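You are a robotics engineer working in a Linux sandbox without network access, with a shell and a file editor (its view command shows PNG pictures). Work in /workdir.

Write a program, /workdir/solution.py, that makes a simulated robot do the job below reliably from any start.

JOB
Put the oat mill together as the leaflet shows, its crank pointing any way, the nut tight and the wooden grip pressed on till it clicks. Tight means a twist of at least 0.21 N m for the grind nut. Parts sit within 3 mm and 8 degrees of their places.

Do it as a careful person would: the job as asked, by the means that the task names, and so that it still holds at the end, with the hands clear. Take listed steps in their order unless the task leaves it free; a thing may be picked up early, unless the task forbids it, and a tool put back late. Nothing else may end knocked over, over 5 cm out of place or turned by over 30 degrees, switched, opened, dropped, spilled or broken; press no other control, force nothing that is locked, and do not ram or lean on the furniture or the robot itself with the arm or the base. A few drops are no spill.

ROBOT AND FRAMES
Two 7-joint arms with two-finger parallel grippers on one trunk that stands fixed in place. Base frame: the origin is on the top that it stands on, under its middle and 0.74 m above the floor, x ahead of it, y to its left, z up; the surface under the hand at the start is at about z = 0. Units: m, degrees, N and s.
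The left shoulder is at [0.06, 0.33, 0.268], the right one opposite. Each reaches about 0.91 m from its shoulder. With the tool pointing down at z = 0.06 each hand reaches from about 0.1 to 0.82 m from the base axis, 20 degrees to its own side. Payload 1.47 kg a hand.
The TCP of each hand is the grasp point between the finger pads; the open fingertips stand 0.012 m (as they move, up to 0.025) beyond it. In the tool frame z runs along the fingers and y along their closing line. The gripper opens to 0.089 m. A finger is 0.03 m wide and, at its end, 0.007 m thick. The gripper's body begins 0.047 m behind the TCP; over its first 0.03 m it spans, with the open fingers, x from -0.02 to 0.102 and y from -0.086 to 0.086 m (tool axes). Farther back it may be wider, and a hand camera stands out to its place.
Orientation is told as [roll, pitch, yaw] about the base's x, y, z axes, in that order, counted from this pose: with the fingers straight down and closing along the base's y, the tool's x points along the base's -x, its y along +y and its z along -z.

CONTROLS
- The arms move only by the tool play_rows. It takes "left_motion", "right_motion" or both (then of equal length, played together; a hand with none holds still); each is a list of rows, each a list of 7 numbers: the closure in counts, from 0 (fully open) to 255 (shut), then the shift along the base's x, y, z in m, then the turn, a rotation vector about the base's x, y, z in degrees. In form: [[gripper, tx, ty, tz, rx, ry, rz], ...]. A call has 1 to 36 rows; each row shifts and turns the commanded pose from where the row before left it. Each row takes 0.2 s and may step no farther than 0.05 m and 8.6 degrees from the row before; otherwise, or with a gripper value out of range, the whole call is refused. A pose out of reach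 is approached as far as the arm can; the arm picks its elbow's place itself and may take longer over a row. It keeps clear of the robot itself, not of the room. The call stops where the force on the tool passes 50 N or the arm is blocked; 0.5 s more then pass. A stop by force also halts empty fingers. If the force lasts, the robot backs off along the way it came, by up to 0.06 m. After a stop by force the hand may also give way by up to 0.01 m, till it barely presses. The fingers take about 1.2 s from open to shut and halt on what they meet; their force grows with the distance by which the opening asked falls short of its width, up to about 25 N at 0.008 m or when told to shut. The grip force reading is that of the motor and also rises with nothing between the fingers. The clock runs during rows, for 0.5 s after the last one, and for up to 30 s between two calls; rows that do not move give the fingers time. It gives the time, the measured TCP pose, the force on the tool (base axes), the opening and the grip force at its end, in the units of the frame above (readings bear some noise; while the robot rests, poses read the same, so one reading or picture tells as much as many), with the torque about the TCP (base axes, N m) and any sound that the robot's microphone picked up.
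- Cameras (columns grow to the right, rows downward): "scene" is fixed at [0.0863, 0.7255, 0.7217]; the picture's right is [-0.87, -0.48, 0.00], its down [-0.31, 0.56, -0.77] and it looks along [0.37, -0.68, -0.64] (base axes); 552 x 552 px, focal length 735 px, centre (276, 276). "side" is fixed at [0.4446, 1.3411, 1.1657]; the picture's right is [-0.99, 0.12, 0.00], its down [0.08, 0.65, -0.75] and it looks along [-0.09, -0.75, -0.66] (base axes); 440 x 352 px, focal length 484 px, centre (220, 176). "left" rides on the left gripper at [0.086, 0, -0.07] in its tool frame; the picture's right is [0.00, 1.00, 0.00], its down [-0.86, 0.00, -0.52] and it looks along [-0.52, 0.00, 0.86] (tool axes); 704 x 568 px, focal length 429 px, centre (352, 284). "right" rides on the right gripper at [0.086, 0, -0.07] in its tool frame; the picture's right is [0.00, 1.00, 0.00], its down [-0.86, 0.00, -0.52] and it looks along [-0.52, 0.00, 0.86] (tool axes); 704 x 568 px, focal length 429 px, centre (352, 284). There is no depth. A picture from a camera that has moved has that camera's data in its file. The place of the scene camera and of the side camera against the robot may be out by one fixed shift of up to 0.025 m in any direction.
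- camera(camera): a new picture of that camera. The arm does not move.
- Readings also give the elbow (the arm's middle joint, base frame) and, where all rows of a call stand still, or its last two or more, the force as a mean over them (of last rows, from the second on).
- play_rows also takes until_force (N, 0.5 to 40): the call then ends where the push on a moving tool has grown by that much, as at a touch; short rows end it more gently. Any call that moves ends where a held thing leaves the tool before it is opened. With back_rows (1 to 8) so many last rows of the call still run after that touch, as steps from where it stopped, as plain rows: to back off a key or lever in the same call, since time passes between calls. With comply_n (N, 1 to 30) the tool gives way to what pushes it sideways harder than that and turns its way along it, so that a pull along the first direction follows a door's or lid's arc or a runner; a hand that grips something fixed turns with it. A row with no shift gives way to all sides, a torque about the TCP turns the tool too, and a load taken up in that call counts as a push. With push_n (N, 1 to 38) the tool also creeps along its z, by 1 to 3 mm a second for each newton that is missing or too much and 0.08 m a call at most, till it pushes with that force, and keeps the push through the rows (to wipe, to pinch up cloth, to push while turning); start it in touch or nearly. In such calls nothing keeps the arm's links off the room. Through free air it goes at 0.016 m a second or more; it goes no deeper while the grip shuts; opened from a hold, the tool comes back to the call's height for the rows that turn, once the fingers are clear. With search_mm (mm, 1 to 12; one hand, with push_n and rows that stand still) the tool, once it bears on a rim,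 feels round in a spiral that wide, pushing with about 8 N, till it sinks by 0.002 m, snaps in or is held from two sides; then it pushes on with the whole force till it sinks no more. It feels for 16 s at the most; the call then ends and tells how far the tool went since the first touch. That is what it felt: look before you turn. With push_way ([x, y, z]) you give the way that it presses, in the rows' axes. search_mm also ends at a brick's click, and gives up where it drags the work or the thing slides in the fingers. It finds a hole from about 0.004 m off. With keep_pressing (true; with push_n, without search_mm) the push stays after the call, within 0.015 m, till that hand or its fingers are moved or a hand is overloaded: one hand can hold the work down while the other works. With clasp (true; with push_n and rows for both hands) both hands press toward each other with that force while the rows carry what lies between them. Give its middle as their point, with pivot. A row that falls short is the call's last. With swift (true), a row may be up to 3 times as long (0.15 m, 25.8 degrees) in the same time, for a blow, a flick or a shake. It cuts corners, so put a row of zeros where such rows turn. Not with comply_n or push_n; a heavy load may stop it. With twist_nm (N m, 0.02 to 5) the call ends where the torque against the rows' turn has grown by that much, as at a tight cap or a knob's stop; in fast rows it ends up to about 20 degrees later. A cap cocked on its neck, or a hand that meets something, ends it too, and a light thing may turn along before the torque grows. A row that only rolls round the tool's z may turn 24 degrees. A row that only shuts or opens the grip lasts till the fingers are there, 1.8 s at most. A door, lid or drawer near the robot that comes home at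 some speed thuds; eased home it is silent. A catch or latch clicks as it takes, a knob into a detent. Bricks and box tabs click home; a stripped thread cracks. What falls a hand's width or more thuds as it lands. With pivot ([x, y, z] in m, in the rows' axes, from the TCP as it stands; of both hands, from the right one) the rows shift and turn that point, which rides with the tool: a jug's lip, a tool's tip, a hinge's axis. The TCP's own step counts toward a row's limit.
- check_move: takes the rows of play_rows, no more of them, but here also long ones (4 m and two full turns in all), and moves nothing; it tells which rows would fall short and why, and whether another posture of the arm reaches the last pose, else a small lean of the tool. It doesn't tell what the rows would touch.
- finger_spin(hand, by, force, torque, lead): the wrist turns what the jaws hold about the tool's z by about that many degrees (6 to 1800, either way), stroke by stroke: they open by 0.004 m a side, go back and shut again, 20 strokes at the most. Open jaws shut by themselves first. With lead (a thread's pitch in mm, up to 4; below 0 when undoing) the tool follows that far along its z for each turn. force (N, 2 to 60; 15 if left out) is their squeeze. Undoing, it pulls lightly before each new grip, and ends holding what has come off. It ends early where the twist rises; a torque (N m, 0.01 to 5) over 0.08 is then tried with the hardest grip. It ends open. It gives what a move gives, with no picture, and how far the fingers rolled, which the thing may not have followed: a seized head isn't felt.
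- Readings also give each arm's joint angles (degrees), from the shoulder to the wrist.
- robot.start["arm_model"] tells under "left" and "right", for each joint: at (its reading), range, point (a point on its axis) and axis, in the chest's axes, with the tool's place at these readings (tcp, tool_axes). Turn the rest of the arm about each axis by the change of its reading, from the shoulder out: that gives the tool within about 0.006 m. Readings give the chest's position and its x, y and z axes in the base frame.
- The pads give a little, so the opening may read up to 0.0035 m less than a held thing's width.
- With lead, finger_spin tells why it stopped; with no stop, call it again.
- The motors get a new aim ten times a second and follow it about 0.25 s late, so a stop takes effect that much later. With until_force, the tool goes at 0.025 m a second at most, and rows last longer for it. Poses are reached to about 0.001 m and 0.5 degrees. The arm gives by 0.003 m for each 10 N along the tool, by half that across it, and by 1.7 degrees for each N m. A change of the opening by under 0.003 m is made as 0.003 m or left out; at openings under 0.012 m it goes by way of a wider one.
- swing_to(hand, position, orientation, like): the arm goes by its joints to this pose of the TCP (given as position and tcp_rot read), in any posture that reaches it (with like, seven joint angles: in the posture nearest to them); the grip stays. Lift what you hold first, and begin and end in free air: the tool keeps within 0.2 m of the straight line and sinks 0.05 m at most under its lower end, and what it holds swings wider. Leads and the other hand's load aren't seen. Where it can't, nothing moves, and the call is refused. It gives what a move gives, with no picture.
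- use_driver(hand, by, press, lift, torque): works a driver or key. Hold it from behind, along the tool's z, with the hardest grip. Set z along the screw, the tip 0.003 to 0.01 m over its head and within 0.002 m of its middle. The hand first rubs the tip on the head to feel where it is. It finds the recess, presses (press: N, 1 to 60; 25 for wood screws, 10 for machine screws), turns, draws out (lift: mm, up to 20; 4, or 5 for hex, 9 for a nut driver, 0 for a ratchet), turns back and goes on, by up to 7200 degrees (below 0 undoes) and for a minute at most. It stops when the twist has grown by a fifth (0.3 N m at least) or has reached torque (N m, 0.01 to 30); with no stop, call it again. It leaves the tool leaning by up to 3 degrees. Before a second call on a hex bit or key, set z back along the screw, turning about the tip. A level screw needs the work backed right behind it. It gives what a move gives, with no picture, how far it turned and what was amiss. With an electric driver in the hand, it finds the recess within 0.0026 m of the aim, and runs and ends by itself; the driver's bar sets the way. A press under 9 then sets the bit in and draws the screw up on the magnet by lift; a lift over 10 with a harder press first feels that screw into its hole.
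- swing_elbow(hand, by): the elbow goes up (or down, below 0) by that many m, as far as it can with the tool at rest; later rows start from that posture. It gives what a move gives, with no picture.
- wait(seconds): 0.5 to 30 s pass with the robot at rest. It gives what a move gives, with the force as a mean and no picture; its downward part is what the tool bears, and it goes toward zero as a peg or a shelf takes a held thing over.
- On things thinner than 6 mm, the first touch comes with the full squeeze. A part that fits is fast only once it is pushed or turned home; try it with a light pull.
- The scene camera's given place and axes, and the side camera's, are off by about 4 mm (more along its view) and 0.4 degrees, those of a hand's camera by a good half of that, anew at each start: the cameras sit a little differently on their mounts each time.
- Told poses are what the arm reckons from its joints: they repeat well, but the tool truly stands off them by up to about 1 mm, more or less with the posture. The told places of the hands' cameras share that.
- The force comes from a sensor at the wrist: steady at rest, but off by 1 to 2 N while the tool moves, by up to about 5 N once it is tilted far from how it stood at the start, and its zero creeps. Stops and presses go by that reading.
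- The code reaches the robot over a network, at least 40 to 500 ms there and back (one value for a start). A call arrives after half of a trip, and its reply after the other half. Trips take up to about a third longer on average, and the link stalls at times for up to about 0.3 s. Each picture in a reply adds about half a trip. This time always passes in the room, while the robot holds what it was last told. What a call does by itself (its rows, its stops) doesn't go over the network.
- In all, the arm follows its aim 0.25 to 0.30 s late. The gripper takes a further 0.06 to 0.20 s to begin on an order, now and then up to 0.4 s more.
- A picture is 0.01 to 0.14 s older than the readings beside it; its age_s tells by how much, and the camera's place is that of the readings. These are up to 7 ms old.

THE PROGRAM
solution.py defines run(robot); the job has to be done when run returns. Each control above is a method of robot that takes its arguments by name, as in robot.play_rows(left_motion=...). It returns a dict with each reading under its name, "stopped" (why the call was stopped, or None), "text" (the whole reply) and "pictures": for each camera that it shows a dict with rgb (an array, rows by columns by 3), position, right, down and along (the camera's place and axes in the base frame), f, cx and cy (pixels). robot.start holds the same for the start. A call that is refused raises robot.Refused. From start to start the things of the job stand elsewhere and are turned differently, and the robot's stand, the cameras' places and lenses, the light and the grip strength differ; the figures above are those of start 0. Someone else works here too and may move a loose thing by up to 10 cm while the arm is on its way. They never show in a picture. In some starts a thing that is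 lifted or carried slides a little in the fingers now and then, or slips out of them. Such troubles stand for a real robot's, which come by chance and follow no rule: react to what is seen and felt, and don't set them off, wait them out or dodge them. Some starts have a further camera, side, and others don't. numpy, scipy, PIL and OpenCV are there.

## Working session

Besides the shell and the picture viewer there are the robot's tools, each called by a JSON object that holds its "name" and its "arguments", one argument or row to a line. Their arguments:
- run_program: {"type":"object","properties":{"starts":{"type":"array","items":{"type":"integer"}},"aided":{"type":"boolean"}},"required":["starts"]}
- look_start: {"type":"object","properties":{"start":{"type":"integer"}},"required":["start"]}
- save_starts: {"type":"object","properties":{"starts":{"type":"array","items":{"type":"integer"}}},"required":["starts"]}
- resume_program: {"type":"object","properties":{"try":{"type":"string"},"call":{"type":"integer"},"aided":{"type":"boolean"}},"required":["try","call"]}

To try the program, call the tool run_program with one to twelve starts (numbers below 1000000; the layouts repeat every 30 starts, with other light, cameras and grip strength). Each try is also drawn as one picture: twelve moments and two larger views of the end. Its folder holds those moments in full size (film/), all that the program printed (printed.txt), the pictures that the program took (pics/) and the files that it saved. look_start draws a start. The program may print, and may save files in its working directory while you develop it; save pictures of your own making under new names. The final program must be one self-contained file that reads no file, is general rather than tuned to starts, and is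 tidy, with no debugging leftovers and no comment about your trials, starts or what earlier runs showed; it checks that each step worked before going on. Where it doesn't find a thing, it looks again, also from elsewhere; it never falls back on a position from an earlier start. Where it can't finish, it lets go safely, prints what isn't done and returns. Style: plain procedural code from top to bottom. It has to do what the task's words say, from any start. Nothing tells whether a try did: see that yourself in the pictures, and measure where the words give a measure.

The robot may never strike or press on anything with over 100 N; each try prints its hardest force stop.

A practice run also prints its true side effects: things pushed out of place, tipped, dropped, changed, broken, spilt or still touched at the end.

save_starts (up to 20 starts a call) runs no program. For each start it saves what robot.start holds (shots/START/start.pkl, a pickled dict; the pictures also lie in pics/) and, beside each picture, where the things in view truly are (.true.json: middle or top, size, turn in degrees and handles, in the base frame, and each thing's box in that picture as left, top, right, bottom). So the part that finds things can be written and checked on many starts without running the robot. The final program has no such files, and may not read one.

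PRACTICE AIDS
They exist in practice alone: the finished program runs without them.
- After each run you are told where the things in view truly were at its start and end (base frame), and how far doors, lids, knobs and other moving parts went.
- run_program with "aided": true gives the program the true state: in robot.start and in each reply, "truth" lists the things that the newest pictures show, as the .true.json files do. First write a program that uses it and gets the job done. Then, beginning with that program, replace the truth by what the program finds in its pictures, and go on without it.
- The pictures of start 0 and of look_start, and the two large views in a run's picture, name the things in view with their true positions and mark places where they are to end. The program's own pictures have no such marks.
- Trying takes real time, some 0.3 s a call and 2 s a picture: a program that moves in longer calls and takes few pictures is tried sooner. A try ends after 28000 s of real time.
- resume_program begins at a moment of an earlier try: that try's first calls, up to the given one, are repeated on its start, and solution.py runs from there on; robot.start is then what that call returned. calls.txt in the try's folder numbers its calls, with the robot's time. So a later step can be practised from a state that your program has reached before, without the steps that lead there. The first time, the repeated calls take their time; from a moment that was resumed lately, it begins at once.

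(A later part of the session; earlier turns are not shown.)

```bash
cd /workdir && ls && wc -l src/* && cat mk.sh && cat res.sh && tail -5 solution.py
```

```text
__pycache__
arm.py
build.sh
cal20.pkl
cl.py
col.py
dev.py
dims.py
dims2.py
dims3.py
dims4.py
e1.py
e2.py
e3.py
e4.py
e5.py
e6.py
e7.py
e8.py
ed.py
kin.py
lg.sh
lib.py
mk.sh
mk_rel.py
mont.py
o035_sleeve.jpg
o049_crank.jpg
o051_crank.jpg
off.py
ov_arm.py
pic.py
pics
release.py
res.sh
runs
shots
show_truth.py
show_truth2.py
solution.py
src
src_ctx3
src_run26
src_run29
src_run32
src_run35
start0
t_a.py
t_b.py
t_c.py
t_crank.py
t_d.py
t_e.py
t_edge.py
t_edge2.py
t_f.py
t_find.py
t_g.py
t_groove.py
t_h.py
t_hand.py
t_hold.py
t_i.py
t_j.py
t_k.py
t_l.py
t_m.py
true_mounts.pkl
v
    85 src/p0_head.py
   386 src/p1_arm.py
    71 src/p2_shapes.bak
   190 src/p2_shapes.py
   195 src/p3_vision.py
   399 src/p4_find.py
   718 src/p5_handle.py
   335 src/p6_job.py
    12 src/x_check.py
    55 src/x_close.py
    28 src/x_fine.py
    17 src/x_nut.py
    25 src/x_survey.py
    25 src/x_swing.py
  2541 total
./build.sh p0_head.py p1_arm.py p2_shapes.py p3_vision.py p4_find.py p5_handle.py p6_job.py
#!/bin/bash
# res.sh RUN TAG [experiment file] : builds solution.py to resume from world_TAG.pkl; prints the call number
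./mk.sh
[ -n "$3" ] && cat src/$3 >> solution.py
python3 - "$1" "$2" <<'P'
import sys,glob,base64,zlib,pickle
d=[x for x in glob.glob("/workdir/runs/%03d_*"%int(sys.argv[1].split(":")[0])) if ":" not in sys.argv[1] or x.endswith("start"+sys.argv[1].split(":")[1])][0]
b=open(d+'/world_%s.pkl'%sys.argv[2],'rb').read()
open('/workdir/solution.py','a').write('import base64,zlib\nRESUME=zlib.decompress(base64.b64decode(%r))\n'%base64.b64encode(zlib.compress(b)))
t=pickle.loads(b)['reading']['t']
L=[l.split() for l in open(d+'/calls.txt') if l.strip() and l.split()[0].isdigit()]
print(d,'t',t,[' '.join(l) for l in L if abs(float(l[1])-t)<0.7])
P
    if world["drops"].get(name) == moment:  #DBG
        del world["drops"][name]; log("DROP", name, moment, held_pose(world)[0]); print("test drop", name, moment)  #DBG
        set_fingers(robot, world, hand, width_of(name) + 0.012); set_fingers(robot, world, hand, 0)  #DBG

DROPS = (7, 2, ("crank", "nut"), (0, 1, 1, 2))
```

```bash
cd /workdir && cat src/p0_head.py src/p1_arm.py
```

```text
"""Puts the oat mill together: pan, bed stone, sleeve, runner stone, hopper, crank, collar, nut, grip."""
import itertools
import math

import cv2
import numpy as np
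from scipy.spatial.transform import Rotation
import os, pickle, time  #DBG

EX, EY, EZ = np.eye(3)
HANDS = ("left", "right")
SIDE = {"left": -1, "right": 1}
TOOL_DOWN = np.diag([-1.0, 1.0, -1.0])
CAMERA_ON_TOOL = np.array([0.086, 0.0, -0.07])
FULL_OPENING = 0.0887


class Trouble(Exception):
    """A step did not work; the text says which."""


# ---------------------------------------------------------------- geometry

def turn(axis, degrees):
    """Rotation matrix about an axis."""
    return Rotation.from_rotvec(unit(axis) * math.radians(degrees)).as_matrix()


def unit(v):
    v = np.asarray(v, float)
    return v / np.maximum(np.linalg.norm(v, axis=-1, keepdims=True), 1e-12)


def angle_between(a, b):
    return math.degrees(math.acos(np.clip(unit(a) @ unit(b), -1, 1)))


def rotvec(R):
    return Rotation.from_matrix(R).as_rotvec()


def from_rotvec(v):
    return Rotation.from_rotvec(v).as_matrix()


def upright_to(axis):
    """The smallest rotation that takes the vertical to this axis."""
    normal = np.cross(EZ, axis)
    return turn(normal if np.linalg.norm(normal) > 1e-9 else EX, angle_between(EZ, axis))


def heading(v):
    return math.degrees(math.atan2(v[1], v[0]))


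def wrap(degrees, period=360.0):
    return (degrees + period / 2) % period - period / 2


def tool_rotation(yaw, lean=0.0):
    """Fingers down; lean tips the hand about its closing line so that the camera rises."""
    return turn(EZ, yaw) @ turn(EY, lean) @ TOOL_DOWN


def compose(a, b):
    """Pose b, given in the frame of pose a. A pose is (position, rotation)."""
    return a[0] + a[1] @ b[0], a[1] @ b[1]


def invert(a):
    return -a[1].T @ a[0], a[1].T


def shifted(pose, shift):
    return pose[0] + np.asarray(shift, float), pose[1]


def nudged(pose, step):
    return pose[0] + step[:3], from_rotvec(step[3:]) @ pose[1]


def difference(pose, reference):
    return np.concatenate([pose[0] - reference[0], rotvec(pose[1] @ reference[1].T)])


# ---------------------------------------------------------------- the arms' kinematics and clearance

def forward(model, joints):
    """Joint points, joint axes, TCP and tool rotation for each row of joint angles."""
    change = np.radians(np.atleast_2d(joints) - model["at"])
    R = np.tile(np.eye(3), (len(change), 1, 1))
    t = np.tile(model["chest"], (len(change), 1))
    points, axes = [], []
    for j, (axis, point) in enumerate(zip(model["axis"], model["point"])):
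        K = np.cross(np.eye(3), axis)
        points.append(R @ point + t)
        axes.append(R @ axis)
        a = change[:, j, None, None]
        R = R @ (np.eye(3) + np.sin(a) * K + (1 - np.cos(a)) * (K @ K))
        t = points[-1] - R @ point
    return np.stack(points, 1), np.stack(axes, 1), R @ model["tcp"] + t, R @ model["tool_axes"].T


def inverse(model, position, rotation, joints, rounds):
    """Least joint change that reaches the poses; also the miss and how far each is from a singular posture."""
    joints = np.array(joints, float)
    for _ in range(rounds):
        points, axes, tcp, R = forward(model, joints)
        miss = np.hstack([position - tcp, 0.2 * rotvec(rotation @ R.transpose(0, 2, 1))])
        J = np.concatenate([np.cross(axes, tcp[:, None] - points), 0.2 * axes], 2)
        JJ = J.transpose(0, 2, 1) @ J
        step = (J @ np.linalg.solve(JJ + 1e-4 * np.eye(6), miss[..., None]))[..., 0]
        joints += np.degrees(step * np.minimum(1, 0.6 / (np.abs(step).max(1, keepdims=True) + 1e-9)))
    return joints, np.linalg.norm(miss, axis=1), np.sqrt(np.maximum(np.linalg.eigvalsh(JJ)[:, 0], 0))


ARM_RADII = np.array([0.05] * 5 + [0.048] * 5 + [0.05, 0.05, 0.045, 0.043, 0.04, 0.036, 0.036, 0.042, 0.042, 0.04])
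UPPER_ARM, WRIST = slice(0, 9), slice(14, 20)


def arm_spheres(hand, points, axes, R):
    """Centres of the spheres that cover an arm, from its foot to its wrist."""
    s = SIDE[hand]
    shoulder, elbow, wrist = points[:, 1], points[:, 3], points[:, 4]
    upper, fore = s * axes[:, 2], s * axes[:, 4]
    at_shoulder, at_elbow, at_wrist = s * axes[:, 1], s * axes[:, 3], s * axes[:, 5]
    centres = [shoulder * [1, 1, k] for k in (0.1, 0.33, 0.55, 0.78, 1)]
    centres += [shoulder + 0.07 * at_shoulder, shoulder + 0.06 * at_shoulder + 0.08 * upper,
                shoulder + 0.14 * upper, shoulder + 0.22 * upper,
                elbow + 0.025 * at_elbow, elbow - 0.07 * at_elbow,
                wrist - 0.25 * fore - 0.07 * at_elbow, wrist - 0.22 * fore, wrist - 0.16 * fore,
                wrist - 0.11 * fore - 0.015 * at_wrist, wrist - 0.07 * fore - 0.06 * at_wrist,
                wrist - 0.06 * at_wrist, wrist,
                points[:, 6] - 0.11 * R[:, :, 2], points[:, 6] - 0.05 * R[:, :, 2]]
    return np.stack(centres, 1)


def fingertip(opening):
    """How far the fingertips stand beyond the TCP."""
    return math.sqrt(0.055 ** 2 - (opening / 2 - 0.009) ** 2) - 0.03


def hand_spheres(opening):
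    """Spheres (x, y, z, radius) that cover the gripper and its camera, in the tool frame."""
    tip, half = fingertip(opening), opening / 2
    balls = [(0.094, 0, -0.085, 0.021), (0.075, 0, -0.099, 0.007), (0.062, 0, -0.107, 0.007),
             (0.049, 0, -0.115, 0.007), (0, 0, -0.072, 0.022), (0, 0, -0.054, 0.007)]
    for s in (-1, 1):
        balls += [(x, s * (half + 0.0035), tip - z, 0.0035)
                  for x in (-0.012, -0.004, 0.004, 0.012) for z in (0.003, 0.011, 0.02, 0.03, 0.04)]
        balls += [(x, s * (half + 0.007), tip - z, 0.006) for x in (-0.005, 0.005) for z in (0.016, 0.027, 0.038)]
        balls += [(0, s * (half + 0.012), tip - 0.05, 0.014), (0, s * (half + 0.03), tip - 0.07, 0.011),
                  (0, s * max(0.048, half + 0.034), -0.07, 0.011), (0, s * 0.03, -0.075, 0.026),
                  (0, s * 0.02, -0.105, 0.033), (0, s * 0.01, -0.145, 0.042)]
        balls += [(x, s * y, -0.06, 0.012) for x in (-0.013, 0.013) for y in (0.014, 0.042)]
        balls += [(s * (0.022 + 0.0018 * k), 0, -0.052 - 0.009 * k, 0.006) for k in range(6)]
        balls += [(-0.049, s * 0.007, z, 0.012) for z in (-0.092, -0.114)]
    return np.array(balls)


def tube(centre, R, outer, height, inner=-1.0, gap=0.0):
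    """A cylinder about the z of R, hollow if inner is given; gap is the distance to keep from it."""
    return {"centre": np.asarray(centre, float), "R": R, "half": np.array([outer, inner, height / 2]),
            "round": True, "gap": gap}


def block(centre, R, size, gap=0.0):
    return {"centre": np.asarray(centre, float), "R": R, "half": np.asarray(size) / 2, "round": False, "gap": gap}


def clearance(centres, radii, solids):
    """For each set of spheres, the least distance to any of the solids."""
    least = np.full(len(centres), 1.0)
    low = centres.min((0, 1)) - 0.1
    high = centres.max((0, 1)) + 0.1
    for solid in solids:
        a, b, c = solid["half"]
        reach = np.abs(solid["R"]) @ ((a, a, c) if solid["round"] else (a, b, c))
        if np.any(solid["centre"] + reach < low) or np.any(solid["centre"] - reach > high):
            continue
        local = (centres - solid["centre"]) @ solid["R"]
        if solid["round"]:
            r = np.hypot(local[..., 0], local[..., 1])
            out = [np.maximum(r - a, b - r), np.abs(local[..., 2]) - c]
        else:
            out = [np.abs(local[..., k]) - h for k, h in enumerate((a, b, c))]
        distance = np.sqrt(sum(np.maximum(o, 0) ** 2 for o in out)) + np.minimum(np.maximum.reduce(out), 0)
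        least = np.minimum(least, (distance - radii).min(1) - solid["gap"])
    return least


def sphere_gap(a, radii_a, b, radii_b):
    squared = (a * a).sum(-1)[:, :, None] + (b * b).sum(-1)[:, None] - 2 * a @ b.transpose(0, 2, 1)
    return (np.sqrt(np.maximum(squared, 0)) - radii_a[:, None] - radii_b).min((1, 2))


def hand_clearance(positions, rotations, balls, solids):
    return clearance(balls[:, :3] @ rotations.transpose(0, 2, 1) + positions[:, None], balls[:, 3], solids)


def other_hand(hand):
    return HANDS[1 - HANDS.index(hand)]


def arm_clearance(world, hand, joints, balls, solids):
    """Least distance of the arm's links to the solids, and of arm and hand to the robot itself."""
    points, axes, tcp, R = forward(world["model"][hand], joints)
    links = arm_spheres(hand, points, axes, R)
    large = balls[balls[:, 3] > 0.01]
    far_end = np.concatenate([links[:, WRIST], large[:, :3] @ R.transpose(0, 2, 1) + tcp[:, None]], 1)
    far_radii = np.concatenate([ARM_RADII[WRIST], large[:, 3]])
    shy = np.where(np.arange(len(far_radii)) < 6, 0.033, 0.021)
    least = np.minimum(clearance(links[:, 5:], ARM_RADII[5:], solids),
                       sphere_gap(far_end, far_radii + shy, links[:, UPPER_ARM], ARM_RADII[UPPER_ARM]))
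    least = np.minimum(least, sphere_gap(far_end[:, 6:], far_radii[6:], links[:, 9:14], ARM_RADII[9:14]))
    other = other_hand(hand)
    points, axes, tcp, R = forward(world["model"][other], joints_of(world, other))
    body = hand_spheres(FULL_OPENING)
    body = body[body[:, 3] > 0.005]
    its = np.concatenate([arm_spheres(other, points, axes, R), (body[:, :3] @ R[0].T + tcp)[None]], 1)
    mine = np.concatenate([links[:, 5:14], far_end], 1)
    return np.minimum(least, sphere_gap(mine, np.concatenate([ARM_RADII[5:14], far_radii]),
                                        its, np.concatenate([ARM_RADII, body[:, 3]])) - 0.022)


def joint_strain(model, joints):
    """Zero for postures well inside the joint ranges, large near their ends."""
    low, high = model["range"].T
    room = np.minimum(joints - low, high - joints)
    comfort = np.array([40, 35, 40, 20, 40, 30, 45])
    return (np.maximum(1 - room / comfort, 0) ** 2).sum(1) * 4 + 100.0 * (room < comfort * 0.25).any(1)


def posture_seeds(world, hand, position):
    """Starting guesses that cover the elbow's and the wrist's choices."""
    azimuth = SIDE[hand] * heading(position - world["model"][hand]["point"][0])
    return np.array([[azimuth - 0.8 * swivel, -10, swivel, 135, roll, bend, 0]
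                     for swivel in (-75, -35, 0, 35, 75)
                     for roll, bend in ((0, 55), (-80, 45), (80, 45), (-110, -25), (110, -25))])


def best_postures(world, hand, routes, costs, balls, solids, count=3):
    """Ranks routes (equally long lists of tool poses) with the posture in which each should begin."""
    model, now = world["model"][hand], joints_of(world, hand)
    seeds = [np.vstack([posture_seeds(world, hand, route[0][0]), now]) for route in routes]
    which = np.repeat(np.arange(len(routes)), len(seeds[0]))
    positions = np.array([[p for p, _ in route] for route in routes])
    rotations = np.array([[R for _, R in route] for route in routes])
    joints = np.vstack(seeds)
    facing = forward(model, joints)[3].transpose(0, 2, 1) @ rotations[which, 0]
    joints[:, 6] += SIDE[hand] * np.degrees(np.arctan2(facing[:, 1, 0], facing[:, 0, 0]))
    first = joints = wrap(inverse(model, positions[which, 0], rotations[which, 0], joints, 22)[0])
    total = np.asarray(costs, float)[which] + np.abs(first - now) @ np.array([2, 2, 2, 1, 2, 1, 1]) / 900
    total += 1.0 * (first[:, 5] < 0)
    for barred in world["barred"][hand]:
        total += 6.0 * (np.abs(first - barred).max(1) < 25)
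    worst = np.zeros(len(which))
    for k in range(positions.shape[1]):
        before = joints
        joints, miss, manipulability = inverse(model, positions[which, k], rotations[which, k], joints, 5)
        room = arm_clearance(world, hand, joints, balls, solids)
        strain = joint_strain(model, joints) + (np.maximum(1 - room / 0.04, 0) * 1.5) ** 2
        strain += np.maximum(0.05 - manipulability, 0) * 50 + (joints[:, 2] / 120) ** 2 * 0.4
        strain += 100.0 * ((miss > 0.001) | (room < 0.004) | (np.abs(joints - before).max(1) > 45))
        worst = np.maximum(worst, strain)
        keep = worst < 50
        which, first, joints, total, worst = which[keep], first[keep], joints[keep], total[keep], worst[keep]
        if not len(which):
            return []
    ranked = []
    for k in np.argsort(total + worst):
        if all(which[k] != index or np.abs(first[k] - q).max() > 40 for _, index, q in ranked):
            ranked.append((total[k] + worst[k], which[k], first[k]))
            if len(ranked) == count:
                break
    return ranked


def joint_path(world, hand, goal, balls, solids):
    """Postures that lead to the goal with room all along the way, or None."""
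    model, start = world["model"][hand], joints_of(world, hand)

    def keeps_clear(stops, spacing, groups):
        joints = np.vstack([np.linspace(a, b, 3 + int(np.abs(b - a).max() / spacing)) for a, b in zip(stops, stops[1:])])
        _, _, tcp, R = forward(model, joints)
        room = np.array([hand_clearance(tcp, R, balls, group) for group in groups] +
                        [arm_clearance(world, hand, joints, balls, solids)])
        wanted = np.minimum(room[:, :1] + np.abs(joints - start).max(1) * 0.0006,
                            room[:, -1:] + np.abs(joints - goal).max(1) * 0.0006)
        return np.all(room >= np.minimum(0.022, wanted - 0.002))

    def room_along(*stops):
        return keeps_clear(stops, 6, [solids]) and keeps_clear(stops, 2, [[solid] for solid in solids])

    if room_along(start, goal):
        return [goal]
    rng = np.random.default_rng(0)
    low, high = model["range"].T
    for spread in (8, 16, 28, 45):
        for _ in range(30):
            offset = rng.normal(0, spread, 7)
            share = rng.uniform(0, 0.5, 7)
            stops = [np.clip(start + (goal - start) * s + offset, low + 8, high - 8) for s in (share, 1 - share)]
            if room_along(start, *stops, goal):
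                return stops + [goal]
    return None


# ---------------------------------------------------------------- moving

def joints_of(world, hand):
    return np.array(world["reading"][hand + "_joint angles"], float)


def tool_pose(world, hand):
    reading = world["reading"]
    R = Rotation.from_euler("xyz", reading[hand + "_tcp_rot"], degrees=True).as_matrix() @ TOOL_DOWN
    return np.array(reading[hand + "_position"], float), R


def force_on(world, hand):
    return np.array(world["reading"][hand + "_force"], float)


def opening_of(world, hand):
    return world["reading"][hand + "_grip_width"]


def play(robot, world, hand, rows, **options):
    """Plays rows and keeps track of the pose that the arm is told to hold; tells why they stopped, if they did."""
    stop, aim = None, world["aim"][hand]
    while rows and not stop:
        reply = robot.play_rows(**{hand + "_motion": rows[:36]}, **options)
        take_reply(world, reply)
        raw(world, rows[0], len(rows), options)  #DBG
        start, stop, tool = aim[0], reply["stopped"], tool_pose(world, hand)
        for row in rows[:36]:
            aim = nudged(aim, np.array([*row[1:4], *np.radians(row[4:])]))
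        if stop:
            way = unit(aim[0] - start)
            aim = start + way * (way @ (tool[0] - start)), aim[1]
        off = difference(aim, tool)
        if "push_n" in options or np.linalg.norm(off[:3]) > 0.003 or np.linalg.norm(off[3:]) > 0.02:
            aim = tool
        world["aim"][hand], rows = aim, rows[36:]
    return stop


def take_reply(world, reply):
    world["reading"] = reply
    world["heard"] += str(reply.get("heard") or "")


def rows_along(world, hand, poses, step):
    """Rows that take the tool through these poses in straight lines."""
    rows = []
    for start, end in zip([world["aim"][hand], *poses], poses):
        change = difference(end, start)
        shift, spin = change[:3], np.degrees(change[3:])
        count = max(1, math.ceil(np.linalg.norm(shift) / step), math.ceil(np.linalg.norm(spin) / 7))
        rows += [[world["closure"][hand], *map(float, shift / count), *map(float, spin / count)]] * count
    return rows


def can_follow(robot, world, hand, *poses):
    """Whether the arm would get through these poses from where it is; if not, its posture is noted."""
    reply = robot.check_move(**{hand + "_motion": rows_along(world, hand, poses, 0.02)[:36]})
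    if hand + " hand would fall short" in reply:
        log("    CHECK", reply["text"][:200])  #DBG
        world["barred"][hand].append(joints_of(world, hand))
        return False
    return True


def move(robot, world, hand, pose, step=0.025, **options):
    """A straight move of the tool; tells why it did not arrive, if it didn't."""
    stop = play(robot, world, hand, rows_along(world, hand, [pose], step), **options)
    log("    move miss", (difference(tool_pose(world, hand), pose) * (1000, 1000, 1000, 57, 57, 57)).round(1), stop and stop[:90])  #DBG
    short = difference(tool_pose(world, hand), pose)
    return stop or ("fell short" if np.linalg.norm(short[:3]) > 0.003 or np.linalg.norm(short[3:]) > 0.035 else None)


def swing_step(robot, world, hand, joints):
    """One swing to a posture, in halves if it is refused as a whole; tells whether it arrived."""
    _, _, tcp, R = forward(world["model"][hand], joints)
    angles = Rotation.from_matrix(R[0] @ TOOL_DOWN).as_euler("xyz", degrees=True)
    try:
        take_reply(world, robot.swing_to(hand=hand, position=tcp[0].tolist(), orientation=angles.tolist(),
                                         like=joints.tolist()))
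    except robot.Refused:
        now = joints_of(world, hand)
        log("swing refused", now.round(), joints.round())  #DBG
        return np.abs(joints - now).max() > 12 and swing_step(robot, world, hand, (now + joints) / 2) and \
            np.abs(joints - joints_of(world, hand)).max() < 0.8 * np.abs(joints - now).max() and \
            swing_step(robot, world, hand, joints)
    arrived = np.linalg.norm(tool_pose(world, hand)[0] - tcp[0]) < 0.002
    world["aim"][hand] = (tcp[0], R[0]) if arrived else tool_pose(world, hand)
    raw(world, "swing", (difference(tool_pose(world, hand), (tcp[0], R[0])) * 1000).round(1))  #DBG
    if world["reading"]["stopped"] or np.abs(joints_of(world, hand) - joints).max() > 20: log("swing off", world["reading"]["stopped"], joints, joints_of(world, hand))  #DBG
    return not world["reading"]["stopped"] and np.abs(joints_of(world, hand) - joints).max() < 20


def swing(robot, world, hand, path):
    """Follows a list of postures in short swings; tells whether it arrived. A goal that the arm shuns is noted."""
    world["parked"].discard(hand)
    for goal in path:
        start = joints_of(world, hand)
        count = math.ceil(np.max(np.abs(goal - start) / (40, 40, 40, 40, 55, 55, 100)))
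        for joints in np.linspace(start, goal, count + 1)[1:]:
            if not swing_step(robot, world, hand, joints):
                world["barred"][hand] += [path[-1]] * (not world["reading"]["stopped"])
                return False
            drop_hook(robot, world, 1)  #DBG
    return True


def plan(world, hand, routes, costs, balls, solids):
    """The best route that the arm can reach and follow, as (cost, index, postures that lead to it), or None."""
    order, ranked = np.argsort(costs), []
    for batch in np.split(order[:330], (30, 90, 190)):
        if len(batch) and not (len(ranked) > 2 and ranked[0][0] < costs[batch[0]] + 1.0):
            found = best_postures(world, hand, [routes[k] for k in batch], np.asarray(costs)[batch], balls, solids, 4)
            ranked = sorted(ranked + [(cost, batch[k], posture) for cost, k, posture in found], key=lambda r: r[0])
    for cost, index, posture in ranked[:6]:
        path = joint_path(world, hand, posture, balls, solids)
        log("  posture", hand, round(cost, 2), round(costs[index], 2), posture.round(), "path", path and len(path))  #DBG
        if path:
            return cost, index, path
    return None


def closure_for(opening):
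    return int(np.clip(round(255 * (1 - opening / FULL_OPENING)), 0, 255))


def set_fingers(robot, world, hand, opening):
    world["closure"][hand] = closure_for(opening)
    play(robot, world, hand, [[world["closure"][hand], 0, 0, 0, 0, 0, 0]])
    log("    fingers", opening, world["closure"][hand], opening_of(world, hand))  #DBG


def set_opening(robot, world, hand, opening):
    if world["closure"][hand] != closure_for(opening):
        set_fingers(robot, world, hand, opening)


def new_world(robot):
    models = {}
    for hand in HANDS:
        told = robot.start["arm_model"][hand]
        model = {key: np.array(told[key], float) for key in ("at", "range", "point", "axis", "tcp", "tool_axes")}
        model["axis"] = unit(model["axis"])
        model["chest"] = np.array(robot.start["chest position"], float)
        models[hand] = model
    world = {"model": models, "reading": robot.start, "heard": "", "closure": {hand: 0 for hand in HANDS},
             "mount": {hand: (np.zeros(3), np.eye(3)) for hand in HANDS}, "boards": [], "poses": {}, "mill": ["stand"],
             "false leads": {}, "last seen": {}, "fast": set(), "parked": set(), "held": None,
             "barred": {hand: [] for hand in HANDS}, "misses": []}
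    world["aim"] = {hand: tool_pose(world, hand) for hand in HANDS}
    return world


def log(*a):  #DBG
    np.set_printoptions(precision=4, suppress=True, linewidth=200)  #DBG
    print(*a, file=open("log.txt", "a"))  #DBG


def raw(world, *a):  #DBG
    print("-----", *a, "\n" + world["reading"]["text"][:1500], file=open("raw.txt", "a"))  #DBG
```

```bash
cd /workdir && cat src/p2_shapes.py src/p3_vision.py
```

```text
# ---------------------------------------------------------------- what the things look like
# A shape is a table of edge samples (point, tangent, the normals of the two faces that meet there,
# whether the edge is sharp, its weight) and a table of samples of round walls, whose outline depends on the view.

def ring(radius, z, below, above, sharp=True, weight=1.0, x=0.0, count=None):
    """A circular edge; below and above are its faces' normals as (outward, upward)."""
    count = count or int(np.clip(radius * 1300, 10, 44))
    a = (np.arange(count) + 0.5) * 2 * np.pi / count
    out = np.stack([np.cos(a), np.sin(a), 0 * a], 1)
    normals = [unit(n[0] * out + n[1] * EZ) for n in (below, above)]
    return np.hstack([radius * out + (x, 0, z), np.cross(EZ, out), *normals, np.tile([sharp, weight], (count, 1))])


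def line(a, b, normal, other=None, count=4, weight=1.0):
    """A straight sharp edge."""
    a, b = np.array(a, float), np.array(b, float)
    points = a + ((np.arange(count) + 0.5) / count)[:, None] * (b - a)
    rest = [*unit(b - a), *normal, *(normal if other is None else other), True, weight]
    return np.hstack([points, np.tile(rest, (count, 1))])


def square(half_x, half_y, z, normal, count=3, walls=False):
    corners = [(half_x, half_y, z), (-half_x, half_y, z), (-half_x, -half_y, z), (half_x, -half_y, z)]
    return np.vstack([line(corners[k], corners[(k + 1) % 4], normal, wall if walls else None, count)
                      for k, wall in enumerate((EY, -EX, -EY, EX))])


def lathe(profile, soft=(), x=0.0, spacing=0.005, weight=1.0):
    """Edges and walls of a turned body; the profile lists (radius, z) upward and soft names its rounded corners."""
    profile = np.array(profile, float)
    steps = np.diff(profile, axis=0)
    normals = [(0, -1), *unit(np.stack([steps[:, 1], -steps[:, 0]], 1)), (0, 1)]
    edges = [ring(r, z, normals[k], normals[k + 1], k not in soft, weight, x) for k, (r, z) in enumerate(profile)]
    walls = []
    for start, step, normal in zip(profile, steps, normals[1:]):
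        count = int(round(np.linalg.norm(step) / spacing))
        walls += [(x, *(start + step * (k + 0.5) / count), *normal, weight) for k in range(count)]
    return np.vstack(edges), np.reshape(walls, (-1, 6))


def shape(*pieces):
    """Joins tables of edges and of walls, given alone or in pairs, into a pair."""
    tables = [table for piece in pieces for table in (piece if isinstance(piece, tuple) else [piece])]
    return tuple(np.vstack([np.zeros((0, width))] + [t for t in tables if t.shape[1] == width]) for width in (14, 6))


def face_ring(radius, z, facing=1, **options):
    """A circle drawn on a face that looks up (1) or down (-1)."""
    return ring(radius, z, (0, facing), (0, facing), **options)


def prism(half_x, half_y, low, high, count):
    uprights = [line((x * half_x, y * half_y, low), (x * half_x, y * half_y, high), x * EX, y * EY, count)
                for x in (-1, 1) for y in (-1, 1)]
    return np.vstack([square(half_x, half_y, high, EZ, walls=True), square(half_x, half_y, low, -EZ, walls=True), *uprights])


def both_faces(make, size, height, **options):
    """A hole's edges on the top and on the bottom face."""
    return np.vstack([make(size, height, 1, **options), make(size, 0, -1, **options)])


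def square_hole(half, z, facing):
    return square(half, half, z, facing * EZ, count=4)


def drum(radius, low, high, inner=-1.0, x=0.0):
    return tube((x, 0, (low + high) / 2), np.eye(3), radius, high - low, inner)


def placed(solids, pose, gap=0.0):
    return [dict(solid, centre=pose[0] + pose[1] @ solid["centre"], R=pose[1] @ solid["R"], gap=solid["gap"] + gap)
            for solid in solids]


def outline(form, eyes):
    """Edge points, their tangents and their weights (0 if hidden) as seen from each eye, in the shape's frame."""
    edges, walls = form
    front = [eyes @ n.T - (n * edges[:, :3]).sum(1) > 0.004 for n in (edges[:, 6:9], edges[:, 9:12])]
    seen = np.where(edges[:, 12] > 0, front[0] | front[1], front[0] ^ front[1]) * edges[:, 13]
    points = [np.broadcast_to(edges[:, :3], (len(eyes), len(edges), 3))]
    tangents = [np.broadcast_to(edges[:, 3:6], points[0].shape)]
    weights = [seen]
    x, r, z, out, up, weight = walls.T
    dx, dy, dz = eyes[:, :1] - x, eyes[:, 1:2] + 0 * x, eyes[:, 2:] - z
    cosine = (out * r - up * dz) / (out * np.hypot(dx, dy) + 1e-9)
    for s in (-1, 1):
        a = np.arctan2(dy, dx) + s * np.arccos(np.clip(cosine, -1, 1))
        c, n = np.cos(a), np.sin(a)
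        points.append(np.stack([x + r * c, r * n, z + 0 * c], -1))
        tangents.append(np.stack([-up * c, -up * n, out + 0 * c], -1))
        weights.append((np.abs(cosine) < 0.9) * weight * np.clip(2.5 * np.hypot(dx, dy) / np.sqrt(dx**2 + dy**2 + dz**2), 0, 1))
    return np.concatenate(points, 1), np.concatenate(tangents, 1), np.concatenate(weights, 1)


SHAFT_TIP = 0.170
GRIP_LYING_TILT = 82
CRANK_PIN = np.array([0.066, 0, 0.025])
BOARD_SIZE = np.array([0.24, 0.23, 0.01])
BOARD = shape(square(0.12, 0.115, 0.01, EZ, 16))
HOLDERS = [block((0.075, y, 0.015), np.eye(3), (0.041, 0.009, 0.01)) for y in (0.08, 0.021)] + [
    tube((0.075, -0.07, 0.018), np.eye(3), 0.004, 0.016)]
LEAFLET_SLOPE = unit([0.193, 0, 0.265])
LEAFLET = shape(line((0, -0.21, 0.002), (0, 0.21, 0.002), EZ, count=24),
                *[line((0, y, 0), LEAFLET_SLOPE * 0.16 + y * EY, EZ, count=16) for y in (-0.21, 0.21)])
SHAFT = shape(lathe([(0.004, 0.145), (0.004, 0.1675), (0.003, SHAFT_TIP)], soft=(0, 1), spacing=0.003))
FOOT = lathe([(0.074, 0), (0.074, 0.011), (0.070, 0.015)], soft=(1, 2))
PAN_RIM = ring(0.0615, 0.044, (1, 0), (0, 1))
OPEN_FINGERS = shape(*[line((x0, s * (FULL_OPENING / 2 + y0), z0), (x1, s * (FULL_OPENING / 2 + y1), z1), EX, count=count)
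                       for (x0, y0, z0), (x1, y1, z1), count in (
                           ((-0.0135, 0, 0.007), (-0.0135, 0, -0.021), 8), ((-0.011, 0, 0.0094), (0.011, 0, 0.0094), 8),
                           ((0.015, 0.0081, 0.008), (0.015, 0.0081, -0.004), 6),
                           ((0.015, 0.0035, 0.0104), (0.015, 0.006, 0.0104), 3)) for s in (-1, 1)])
SLEEVE_TOP = shape(square(0.007, 0.007, 0.067, EZ, count=8), prism(0.0069, 0.0069, 0.045, 0.067, 5)[24:])
PIN = shape(lathe([(0.004, 0.007), (0.004, 0.024), (0.003, 0.025)], soft=(0, 1), x=0.066, spacing=0.003))

# Each part stands on the origin of its frame, as it is to sit in the mill. "seat" is its height there, "sides" how
# many turns of it look alike (0: round), "held" the radius and the heights at which the fingers may take it.
PARTS = {
    "stand": {
        "title": "mill stand", "radius": 0.074, "height": 0.016, "sides": 0,
        "form": shape(FOOT, lathe([(0.016, 0.018), (0.016, 0.054), (0.0145, 0.056)], soft=(0, 1), spacing=0.008),
                      lathe([(0.004, 0.06), (0.004, 0.165)], soft=(0, 1), spacing=0.012)[1]),
        "solids": [drum(0.074, 0, 0.018), drum(0.016, 0, 0.056), drum(0.004, 0, SHAFT_TIP)]},
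    "pan": {
        "title": "flour pan", "radius": 0.062, "height": 0.026, "sides": 0, "seat": 0.018, "held": (0.02, 0.002, 0.024),
        "form": shape(lathe([(0.059, 0), (0.0625, 0.004), (0.0625, 0.026)], soft=(1,), spacing=0.008),
                      face_ring(0.0616, 0.026), ring(0.058, 0.002, (-1, 0.1), (-1, 0.1)),
                      face_ring(0.02, 0.024), both_faces(face_ring, 0.0167, 0.024)),
        "solids": [drum(0.062, 0, 0.026, 0.06), drum(0.062, 0, 0.002), drum(0.02, 0, 0.024)]},
    "bed": {
        "title": "grey bed stone", "radius": 0.028, "height": 0.018, "sides": 0, "seat": 0.056, "held": (0.028, 0, 0.018),
        "form": shape(lathe([(0.028, 0), (0.028, 0.018)]), both_faces(face_ring, 0.0045, 0.0175, count=12)),
        "solids": [drum(0.028, 0, 0.018)]},
    "sleeve": {
        "title": "square drive sleeve", "radius": 0.01, "height": 0.067, "sides": 4, "seat": 0.074,
        "held": (0.007, 0.04, 0.067),
        "form": shape(prism(0.0069, 0.0069, 0, 0.067, 8), both_faces(face_ring, 0.0045, 0.067, count=12)),
        "solids": [block((0, 0, 0.0335), np.eye(3), (0.014, 0.014, 0.067))]},
    "runner": {
        "title": "beige runner stone", "radius": 0.028, "height": 0.022, "sides": 4, "seat": 0.074,
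        "held": (0.028, 0, 0.022),
        "form": shape(lathe([(0.028, 0), (0.028, 0.022)]), both_faces(square_hole, 0.0074, 0.022)),
        "solids": [drum(0.028, 0, 0.022)]},
    "hopper": {
        "title": "copper hopper", "radius": 0.029, "height": 0.032, "sides": 4, "seat": 0.096,
        "held": (0.029, 0.018, 0.032),
        "form": shape(lathe([(0.021, 0), (0.029, 0.018), (0.029, 0.032)], soft=(1,)), face_ring(0.028, 0.032),
                      both_faces(face_ring, 0.014, 0.032), both_faces(square_hole, 0.0074, 0.032)),
        "solids": [drum(0.022, 0, 0.01), drum(0.026, 0.007, 0.016), drum(0.029, 0.014, 0.032)]},
    "crank": {
        "title": "black crank", "radius": 0.016, "height": 0.016, "sides": 1, "seat": 0.128, "held": (0.016, 0, 0.016),
        "form": shape(lathe([(0.016, 0), (0.016, 0.016)]), both_faces(square_hole, 0.0073, 0.016), PIN,
                      lathe([(0.008, 0), (0.008, 0.007)], x=0.066, weight=0.6),
                      *[line((0.017, s * 0.0068, z), (0.06, s * 0.0068, z), s * EY, f * EZ, 7)
                        for s in (-1, 1) for z, f in ((0.0005, -1), (0.0065, 1))]),
        "solids": [drum(0.016, 0, 0.016), block((0.04, 0, 0.0035), np.eye(3), (0.056, 0.014, 0.007)),
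                   drum(0.008, 0, 0.007, x=0.066), drum(0.004, 0, 0.025, x=0.066)]},
    "collar": {
        "title": "white collar", "radius": 0.012, "height": 0.009, "sides": 0, "seat": 0.144, "held": (0.012, 0, 0.009),
        "form": shape(lathe([(0.012, 0), (0.012, 0.009)], spacing=0.003), both_faces(face_ring, 0.0044, 0.0085, count=12)),
        "solids": [drum(0.012, 0, 0.009)]},
    "nut": {
        "title": "grind nut", "radius": 0.015, "height": 0.015, "sides": 0, "seat": 0.153, "held": (0.015, 0.004, 0.015),
        "form": shape(lathe([(0.0143, 0.004), (0.0143, 0.015)], spacing=0.003), face_ring(0.008, 0, -1, count=20),
                      both_faces(face_ring, 0.004, 0.015, count=12)),
        "solids": [drum(0.008, 0, 0.005), drum(0.015, 0.004, 0.015)]},
    "grip": {
        "title": "wooden grip", "radius": 0.013, "height": 0.032, "sides": 0, "seat": 0.135, "held": (0.013, 0.012, 0.028),
        "form": shape(lathe([(0.01, 0), (0.013, 0.0128), (0.013, 0.028), (0.0119, 0.0308), (0.009, 0.032)],
                            soft=(1, 2, 3, 4), spacing=0.003),
                      face_ring(0.0042, 0.001, -1, count=14), face_ring(0.0052, 0, -1, count=14)),
        "solids": [drum(0.01, 0, 0.013), drum(0.013, 0.012, 0.029), drum(0.0105, 0.02, 0.032)]},
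}
STONES = ("bed", "runner")
REVERSIBLE = ("sleeve", "runner", "collar")
ORDER = ("pan", "bed", "sleeve", "runner", "hopper", "crank", "collar", "nut", "grip")


# Colours against the table's grey, as (lightness, redness, yellowness), and how far they spread.
COLOURS = {
    "stand": ((-33, 88, 6), (50, 25, 20)), "pan": ((0, 0, -2), (70, 16, 14)), "bed": ((0, 2, -3), (40, 9, 9)),
    "sleeve": ((-50, 50, 85), (70, 35, 45)), "runner": ((15, 3, 15), (40, 10, 9)),
    "hopper": ((-95, 90, 42), (80, 35, 25)), "crank": ((-65, 10, 3), (40, 14, 13)),
    "collar": ((25, -5, -5), (40, 11, 10)), "nut": ((-35, 25, 80), (70, 25, 40)),
    "grip": ((-10, 25, 32), (55, 13, 13)), "board": ((0, 21, 28), (45, 11, 10)),
    "cloth": ((-35, -60, 1), (80, 22, 25)), "leaflet": ((30, -2, 2), (30, 10, 10))}
GLEAMING = ("pan", "sleeve", "runner", "collar", "nut", "leaflet")


# ---------------------------------------------------------------- fitting shapes to pictures

def new_picture(told, hand, tool, opening):
    """A hand camera's picture with what the fitting needs."""
    rgb = cv2.GaussianBlur(told["rgb"].astype(np.float32), (0, 0), 0.7)
    log_rgb = np.log(rgb + 25)
    light = log_rgb.mean(2)
    features = np.dstack([light, 1.6 * (log_rgb[..., 0] - log_rgb[..., 1]), 1.2 * (log_rgb[..., 1] - log_rgb[..., 2])])
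    U, _, Vt = np.linalg.svd(np.stack([told["right"], told["down"], told["along"]], 1))
    picture = {"hand": hand, "features": features * 100, "tool": tool, "opening": opening, "cache": {},
               "glare": rgb[..., :2].min(2) > 238, "hidden by": [],
               "told": (np.array(told["position"], float), U @ Vt), "f": told["f"],
               "centre": np.array([told["cx"], told["cy"]]) - 0.5}
    picture["fingers"], picture["claimed"] = np.zeros((2, *light.shape), np.uint8)
    tip = fingertip(opening)
    for s in (-1, 1):
        for half_x, (y0, y1), (z0, z1) in ((0.018, (-0.0025, 0.012), (tip + 0.003, tip - 0.045)),
                                           (0.018, (-0.004, 0.03), (tip - 0.04, -0.06))):
            corners = [(x, s * (opening / 2 + y), z) for x in (-half_x, half_x) for y in (y0, y1) for z in (z0, z1)]
            local = (np.array(corners) @ tool[1].T + tool[0] - picture["told"][0]) @ picture["told"][1]
            pixels = local[:, :2] / np.maximum(local[:, 2:], 0.01) * picture["f"] + picture["centre"]
            cv2.fillConvexPoly(picture["fingers"], cv2.convexHull(pixels.astype(np.int32)), 1)
    return picture


def take_picture(robot, world, hand):
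    reply = robot.camera(camera=hand); told = reply["pictures"][hand]; world["truth"] = {t["name"]: t for t in reply.get("truth") or []}  #DBG
    #REL told = robot.camera(camera=hand)["pictures"][hand]
    #REL return new_picture(told, hand, tool_pose(world, hand), opening_of(world, hand))
    picture = new_picture(told, hand, tool_pose(world, hand), opening_of(world, hand))  #DBG
    world["shots"] = world.get("shots", 0) + 1; picture["id"] = world["shots"]; picture["raw"] = told["rgb"]  #DBG
    pickle.dump(dict(told, rgb=cv2.imencode(".png", told["rgb"])[1], hand=hand, tool=picture["tool"], opening=picture["opening"], world={k: v for k, v in world.items() if k not in ("evidence", "reading", "heard", "survey")}), open("s%03d.pkl" % world["shots"], "wb"))  #DBG
    log("  picture", world["shots"], hand, "t", world["reading"]["t"], "cpu", round(time.process_time()), time.strftime("%H:%M:%S"))  #DBG
    return picture  #DBG


def truly(world, name, pose):  #DBG
    t = world.get("truth", {}).get(PARTS[name]["title"])  #DBG
    if not t or pose is None: return ""  #DBG
    c = pose[0] + pose[1] @ ([0.029, 0, 0.0125] if name == "crank" else [0, 0, 0.085] if name == "stand" else [0, 0, PARTS[name]["height"] / 2])  #DBG
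    return "ERR %s tilt %d/%s" % (((c - t["centre"]) * 1000).round(1), angle_between(pose[1][:, 2], EZ), t.get("tilt"))  #DBG


def show(world, pictures, form, pose, title):  #DBG
    for pic in pictures:  #DBG
        s = project_shape(world, pic, form, pose[0][None], pose[1][None]); px = s["pixels"][0][s["all"][0] > 0]  #DBG
        lo, hi = px.min(0), px.max(0); c = (lo + hi) / 2; half = min(max(hi - lo) / 2 * 1.25 + 12, 400); k = 150 / half  #DBG
        M = np.array([[k, 0, -k * (c[0] - half)], [0, k, -k * (c[1] - half)]])  #DBG
        im = cv2.warpAffine(pic["raw"][:, :, ::-1], M, (300, 300), flags=cv2.INTER_CUBIC)  #DBG
        for p, w, n in zip(s["pixels"][0], s["weights"][0], s["normals"][0]):  #DBG
            q = M @ [*p, 1]; t = np.array([n[1], -n[0]]) * 2.5  #DBG
            if w > 0.05: cv2.line(im, tuple(((q - t) * 16).astype(int).tolist()), tuple(((q + t) * 16).astype(int).tolist()), (255, 0, 0), 1, cv2.LINE_AA, 4)  #DBG
        cv2.imwrite("o%03d_%s.jpg" % (pic["id"], title), im)  #DBG


def camera_of(world, picture):
    return compose(picture["told"], world["mount"][picture["hand"]])


def pixels_of(world, picture, points):
    """Where points show in a picture, and whether they do."""
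    position, R = camera_of(world, picture)
    local = (points - position) @ R
    pixels = local[..., :2] / np.maximum(local[..., 2:], 0.01) * picture["f"] + picture["centre"]
    rows, columns = picture["fingers"].shape
    u, v = np.clip(pixels[..., 0], 0, columns - 1), np.clip(pixels[..., 1], 0, rows - 1)
    shown = (local[..., 2] > 0.03) & (u > 2) & (u < columns - 3) & (v > 2) & (v < rows - 3)
    index = (v + 0.5).astype(int) * columns + (u + 0.5).astype(int)
    between_pads = np.abs((points - picture["tool"][0]) @ picture["tool"][1][:, 1]) < picture["opening"] / 2 + 0.002
    shown &= (picture["fingers"].ravel()[index] == 0) | between_pads
    return pixels, shown, index, local


def project_shape(world, picture, form, positions, rotations):
    """A shape's edges in a picture, for many poses at once."""
    position, R = camera_of(world, picture)
    points, tangents, weights = outline(form, np.einsum("hi,hij->hj", position - positions, rotations))
    points = points @ rotations.transpose(0, 2, 1) + positions[:, None]
    pixels, shown, index, local = pixels_of(world, picture, points)
    tangents = tangents @ (rotations.transpose(0, 2, 1) @ R)
    along = tangents[..., :2] - local[..., :2] * (tangents[..., 2:] / np.maximum(local[..., 2:], 0.01))
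    length = np.linalg.norm(along, axis=-1)
    if len(positions) == 1 and picture["hidden by"]:
        rays = points[0, :, None] + unit(position - points[0])[:, None] * np.geomspace(0.002, 0.12, 20)[:, None]
        shown &= clearance(rays, 0, picture["hidden by"]) > -0.0008
    return {"points": points, "local": local, "pixels": pixels, "index": index, "all": weights * np.minimum(length, 1),
            "normals": along[..., ::-1] * (1, -1) / np.maximum(length, 1e-6)[..., None],
            "weights": weights * shown * np.minimum(length, 1)}


def edge_maps(picture, spread):
    """How clearly an edge of each of eight directions passes within so many pixels."""
    if spread not in picture["cache"]:
        if spread:
            kernel = cv2.getStructuringElement(cv2.MORPH_ELLIPSE, (2 * spread + 1, 2 * spread + 1))
            maps = [cv2.blur(cv2.dilate(m, kernel), (spread | 1, spread | 1)) for m in edge_maps(picture, 0)]
        else:
            gx, gy = (cv2.Sobel(picture["features"], cv2.CV_32F, k, 1 - k, scale=1 / 8) for k in (1, 0))
            xx, xy, yy = (cv2.GaussianBlur((a * b).sum(2), (0, 0), 0.8) for a, b in ((gx, gx), (gx, gy), (gy, gy)))
            total = np.sqrt(xx + yy)
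            crest = np.maximum(total - 0.8 * cv2.GaussianBlur(total, (0, 0), 3), 0) / (total + 1e-6)
            maps = []
            for a in np.arange(8) * np.pi / 8:
                aligned = np.maximum((xx - yy) * math.cos(2 * a) + 2 * xy * math.sin(2 * a), 0) / (xx + yy + 1e-6)
                strength = total * np.minimum(crest * 2.5, 1)
                maps.append((255 * aligned ** 2 * strength ** 2 / (strength ** 2 + 1.5 ** 2)).astype(np.uint8))
        picture["cache"][spread] = np.array(maps)
    return picture["cache"][spread]


def edge_support(world, pictures, form, positions, rotations, tolerance):
    """For many poses: the share of the shape's edges that the pictures bear out, and in how many views' worth."""
    found, total, views = (np.zeros(len(positions)) for _ in range(3))
    for picture in pictures:
        _, shown, _, local = pixels_of(world, picture, positions)
        inside = np.flatnonzero(shown) if len(positions) > 200 else np.arange(len(positions))
        if not len(inside):
            continue
        spread = int(np.clip(round(tolerance * picture["f"] / max(np.median(local[inside, 2]), 0.05)), 1, 8))
        maps = edge_maps(picture, spread).reshape(8, -1)
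        for part in np.array_split(inside, 1 + len(inside) // 1500):
            seen = project_shape(world, picture, form, positions[part], rotations[part])
            direction = np.rint(np.arctan2(seen["normals"][..., 1], seen["normals"][..., 0]) * (8 / np.pi)).astype(int)
            unclaimed = 1 - picture["claimed"].ravel()[seen["index"]]
            found[part] += (maps[direction % 8, seen["index"]] * unclaimed * seen["weights"]).sum(1) / 255
            total[part] += seen["weights"].sum(1)
            views[part] += seen["weights"].sum(1) / (seen["all"].sum(1) + 1e-6)
    return found / (total + 1e-6), views


def edge_offsets(picture, pixels, normals, reach):
    """How far along its normal the nearest clear edge lies from each pixel, and how clear that edge is."""
    steps = np.arange(-reach - 1.5, reach + 1.75, 0.5)
    profile = 0
    for aside in (-1.2, 0, 1.2):
        at = (pixels + aside * normals[:, ::-1] * (1, -1))[:, None] + steps[:, None] * normals[:, None]
        profile = profile + cv2.remap(picture["features"], at.astype(np.float32), None, cv2.INTER_LINEAR,
                                      borderMode=cv2.BORDER_REPLICATE) / 3
    slope = np.linalg.norm(profile[:, 2:] - profile[:, :-2], axis=2)
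    before, middle, after, steps = slope[:, :-2], slope[:, 1:-1], slope[:, 2:], steps[2:-2]
    peak = (middle >= before) & (middle > after)
    merit = peak * middle / (middle + 5) * np.exp(-0.5 * (steps / (0.7 * reach)) ** 2)
    rows, best = np.arange(len(pixels)), merit.argmax(1)
    a, b, c = before[rows, best], middle[rows, best], after[rows, best]
    return steps[best] + 0.25 * (a - c) / np.minimum(a - 2 * b + c, -1e-6) * peak[rows, best], \
        peak[rows, best] * b ** 2 / (b ** 2 + 2.0 ** 2)


def stiffness(shift, tilt, R=np.eye(3)):
    """How firmly a pose is believed: spreads in m and degrees along and about the axes of R."""
    frame = np.kron(np.eye(2), R)
    return frame @ np.diag(1 / np.concatenate([np.ones(3) * shift, np.radians(np.ones(3) * tilt)]) ** 2) @ frame.T


def fit(world, bodies, reaches, calibrate=False):
    """Moves bodies (form, pose, firm, pictures) onto the edges in their pictures, with the camera mounts if asked."""
    priors = [body["pose"] for body in bodies]
    size = 6 * len(bodies) + 12
    for reach in reaches:
        H, g = np.zeros((size, size)), np.zeros(size)
        for k, body in enumerate(bodies):
            own = np.arange(6 * k, 6 * k + 6)
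            H[np.ix_(own, own)] += body["firm"]
            g[own] -= body["firm"] @ difference(body["pose"], priors[k])
            for picture in body["pictures"]:
                seen = project_shape(world, picture, body["form"], body["pose"][0][None], body["pose"][1][None])
                use = seen["weights"][0] > 0.05
                if use.sum() < 6:
                    continue
                points, local, pixels, normals, weights = (seen[key][0, use] for key in
                                                           ("points", "local", "pixels", "normals", "weights"))
                span = float(np.clip(reach * picture["f"] / local[:, 2].mean(), 1.5, 22))
                offsets, clear = edge_offsets(picture, pixels, normals, span)
                weights = weights * clear / (1 + (offsets / (0.4 * span)) ** 2) / max(1.0, 0.15 * span)
                in_camera = np.column_stack([normals, -(normals * local[:, :2]).sum(1) / local[:, 2]])
                in_camera *= picture["f"] / local[:, 2:]
                in_world = in_camera @ camera_of(world, picture)[1].T
                J = np.hstack([in_world, np.cross(points - body["pose"][0], in_world),
                               -in_camera, -np.cross(local, in_camera)])
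                both = np.concatenate([own, size - 12 + 6 * HANDS.index(picture["hand"]) + np.arange(6)])
                H[np.ix_(both, both)] += J.T @ (J * weights[:, None])
                g[both] += J.T @ (weights * offsets)
        if calibrate:
            for k, hand in enumerate(HANDS):
                own = size - 12 + 6 * k + np.arange(6)
                H[np.ix_(own, own)] += stiffness(0.002, 0.2)
                g[own] -= stiffness(0.002, 0.2) @ difference(world["mount"][hand], (np.zeros(3), np.eye(3)))
        used = size if calibrate else size - 12
        step = np.linalg.solve(H[:used, :used], g[:used]).reshape(-1, 6)
        for body, change in zip(bodies, step):
            body["pose"] = nudged(body["pose"], change)
        for hand, change in zip(HANDS, step[len(bodies):]):
            world["mount"][hand] = nudged(world["mount"][hand], change)
```

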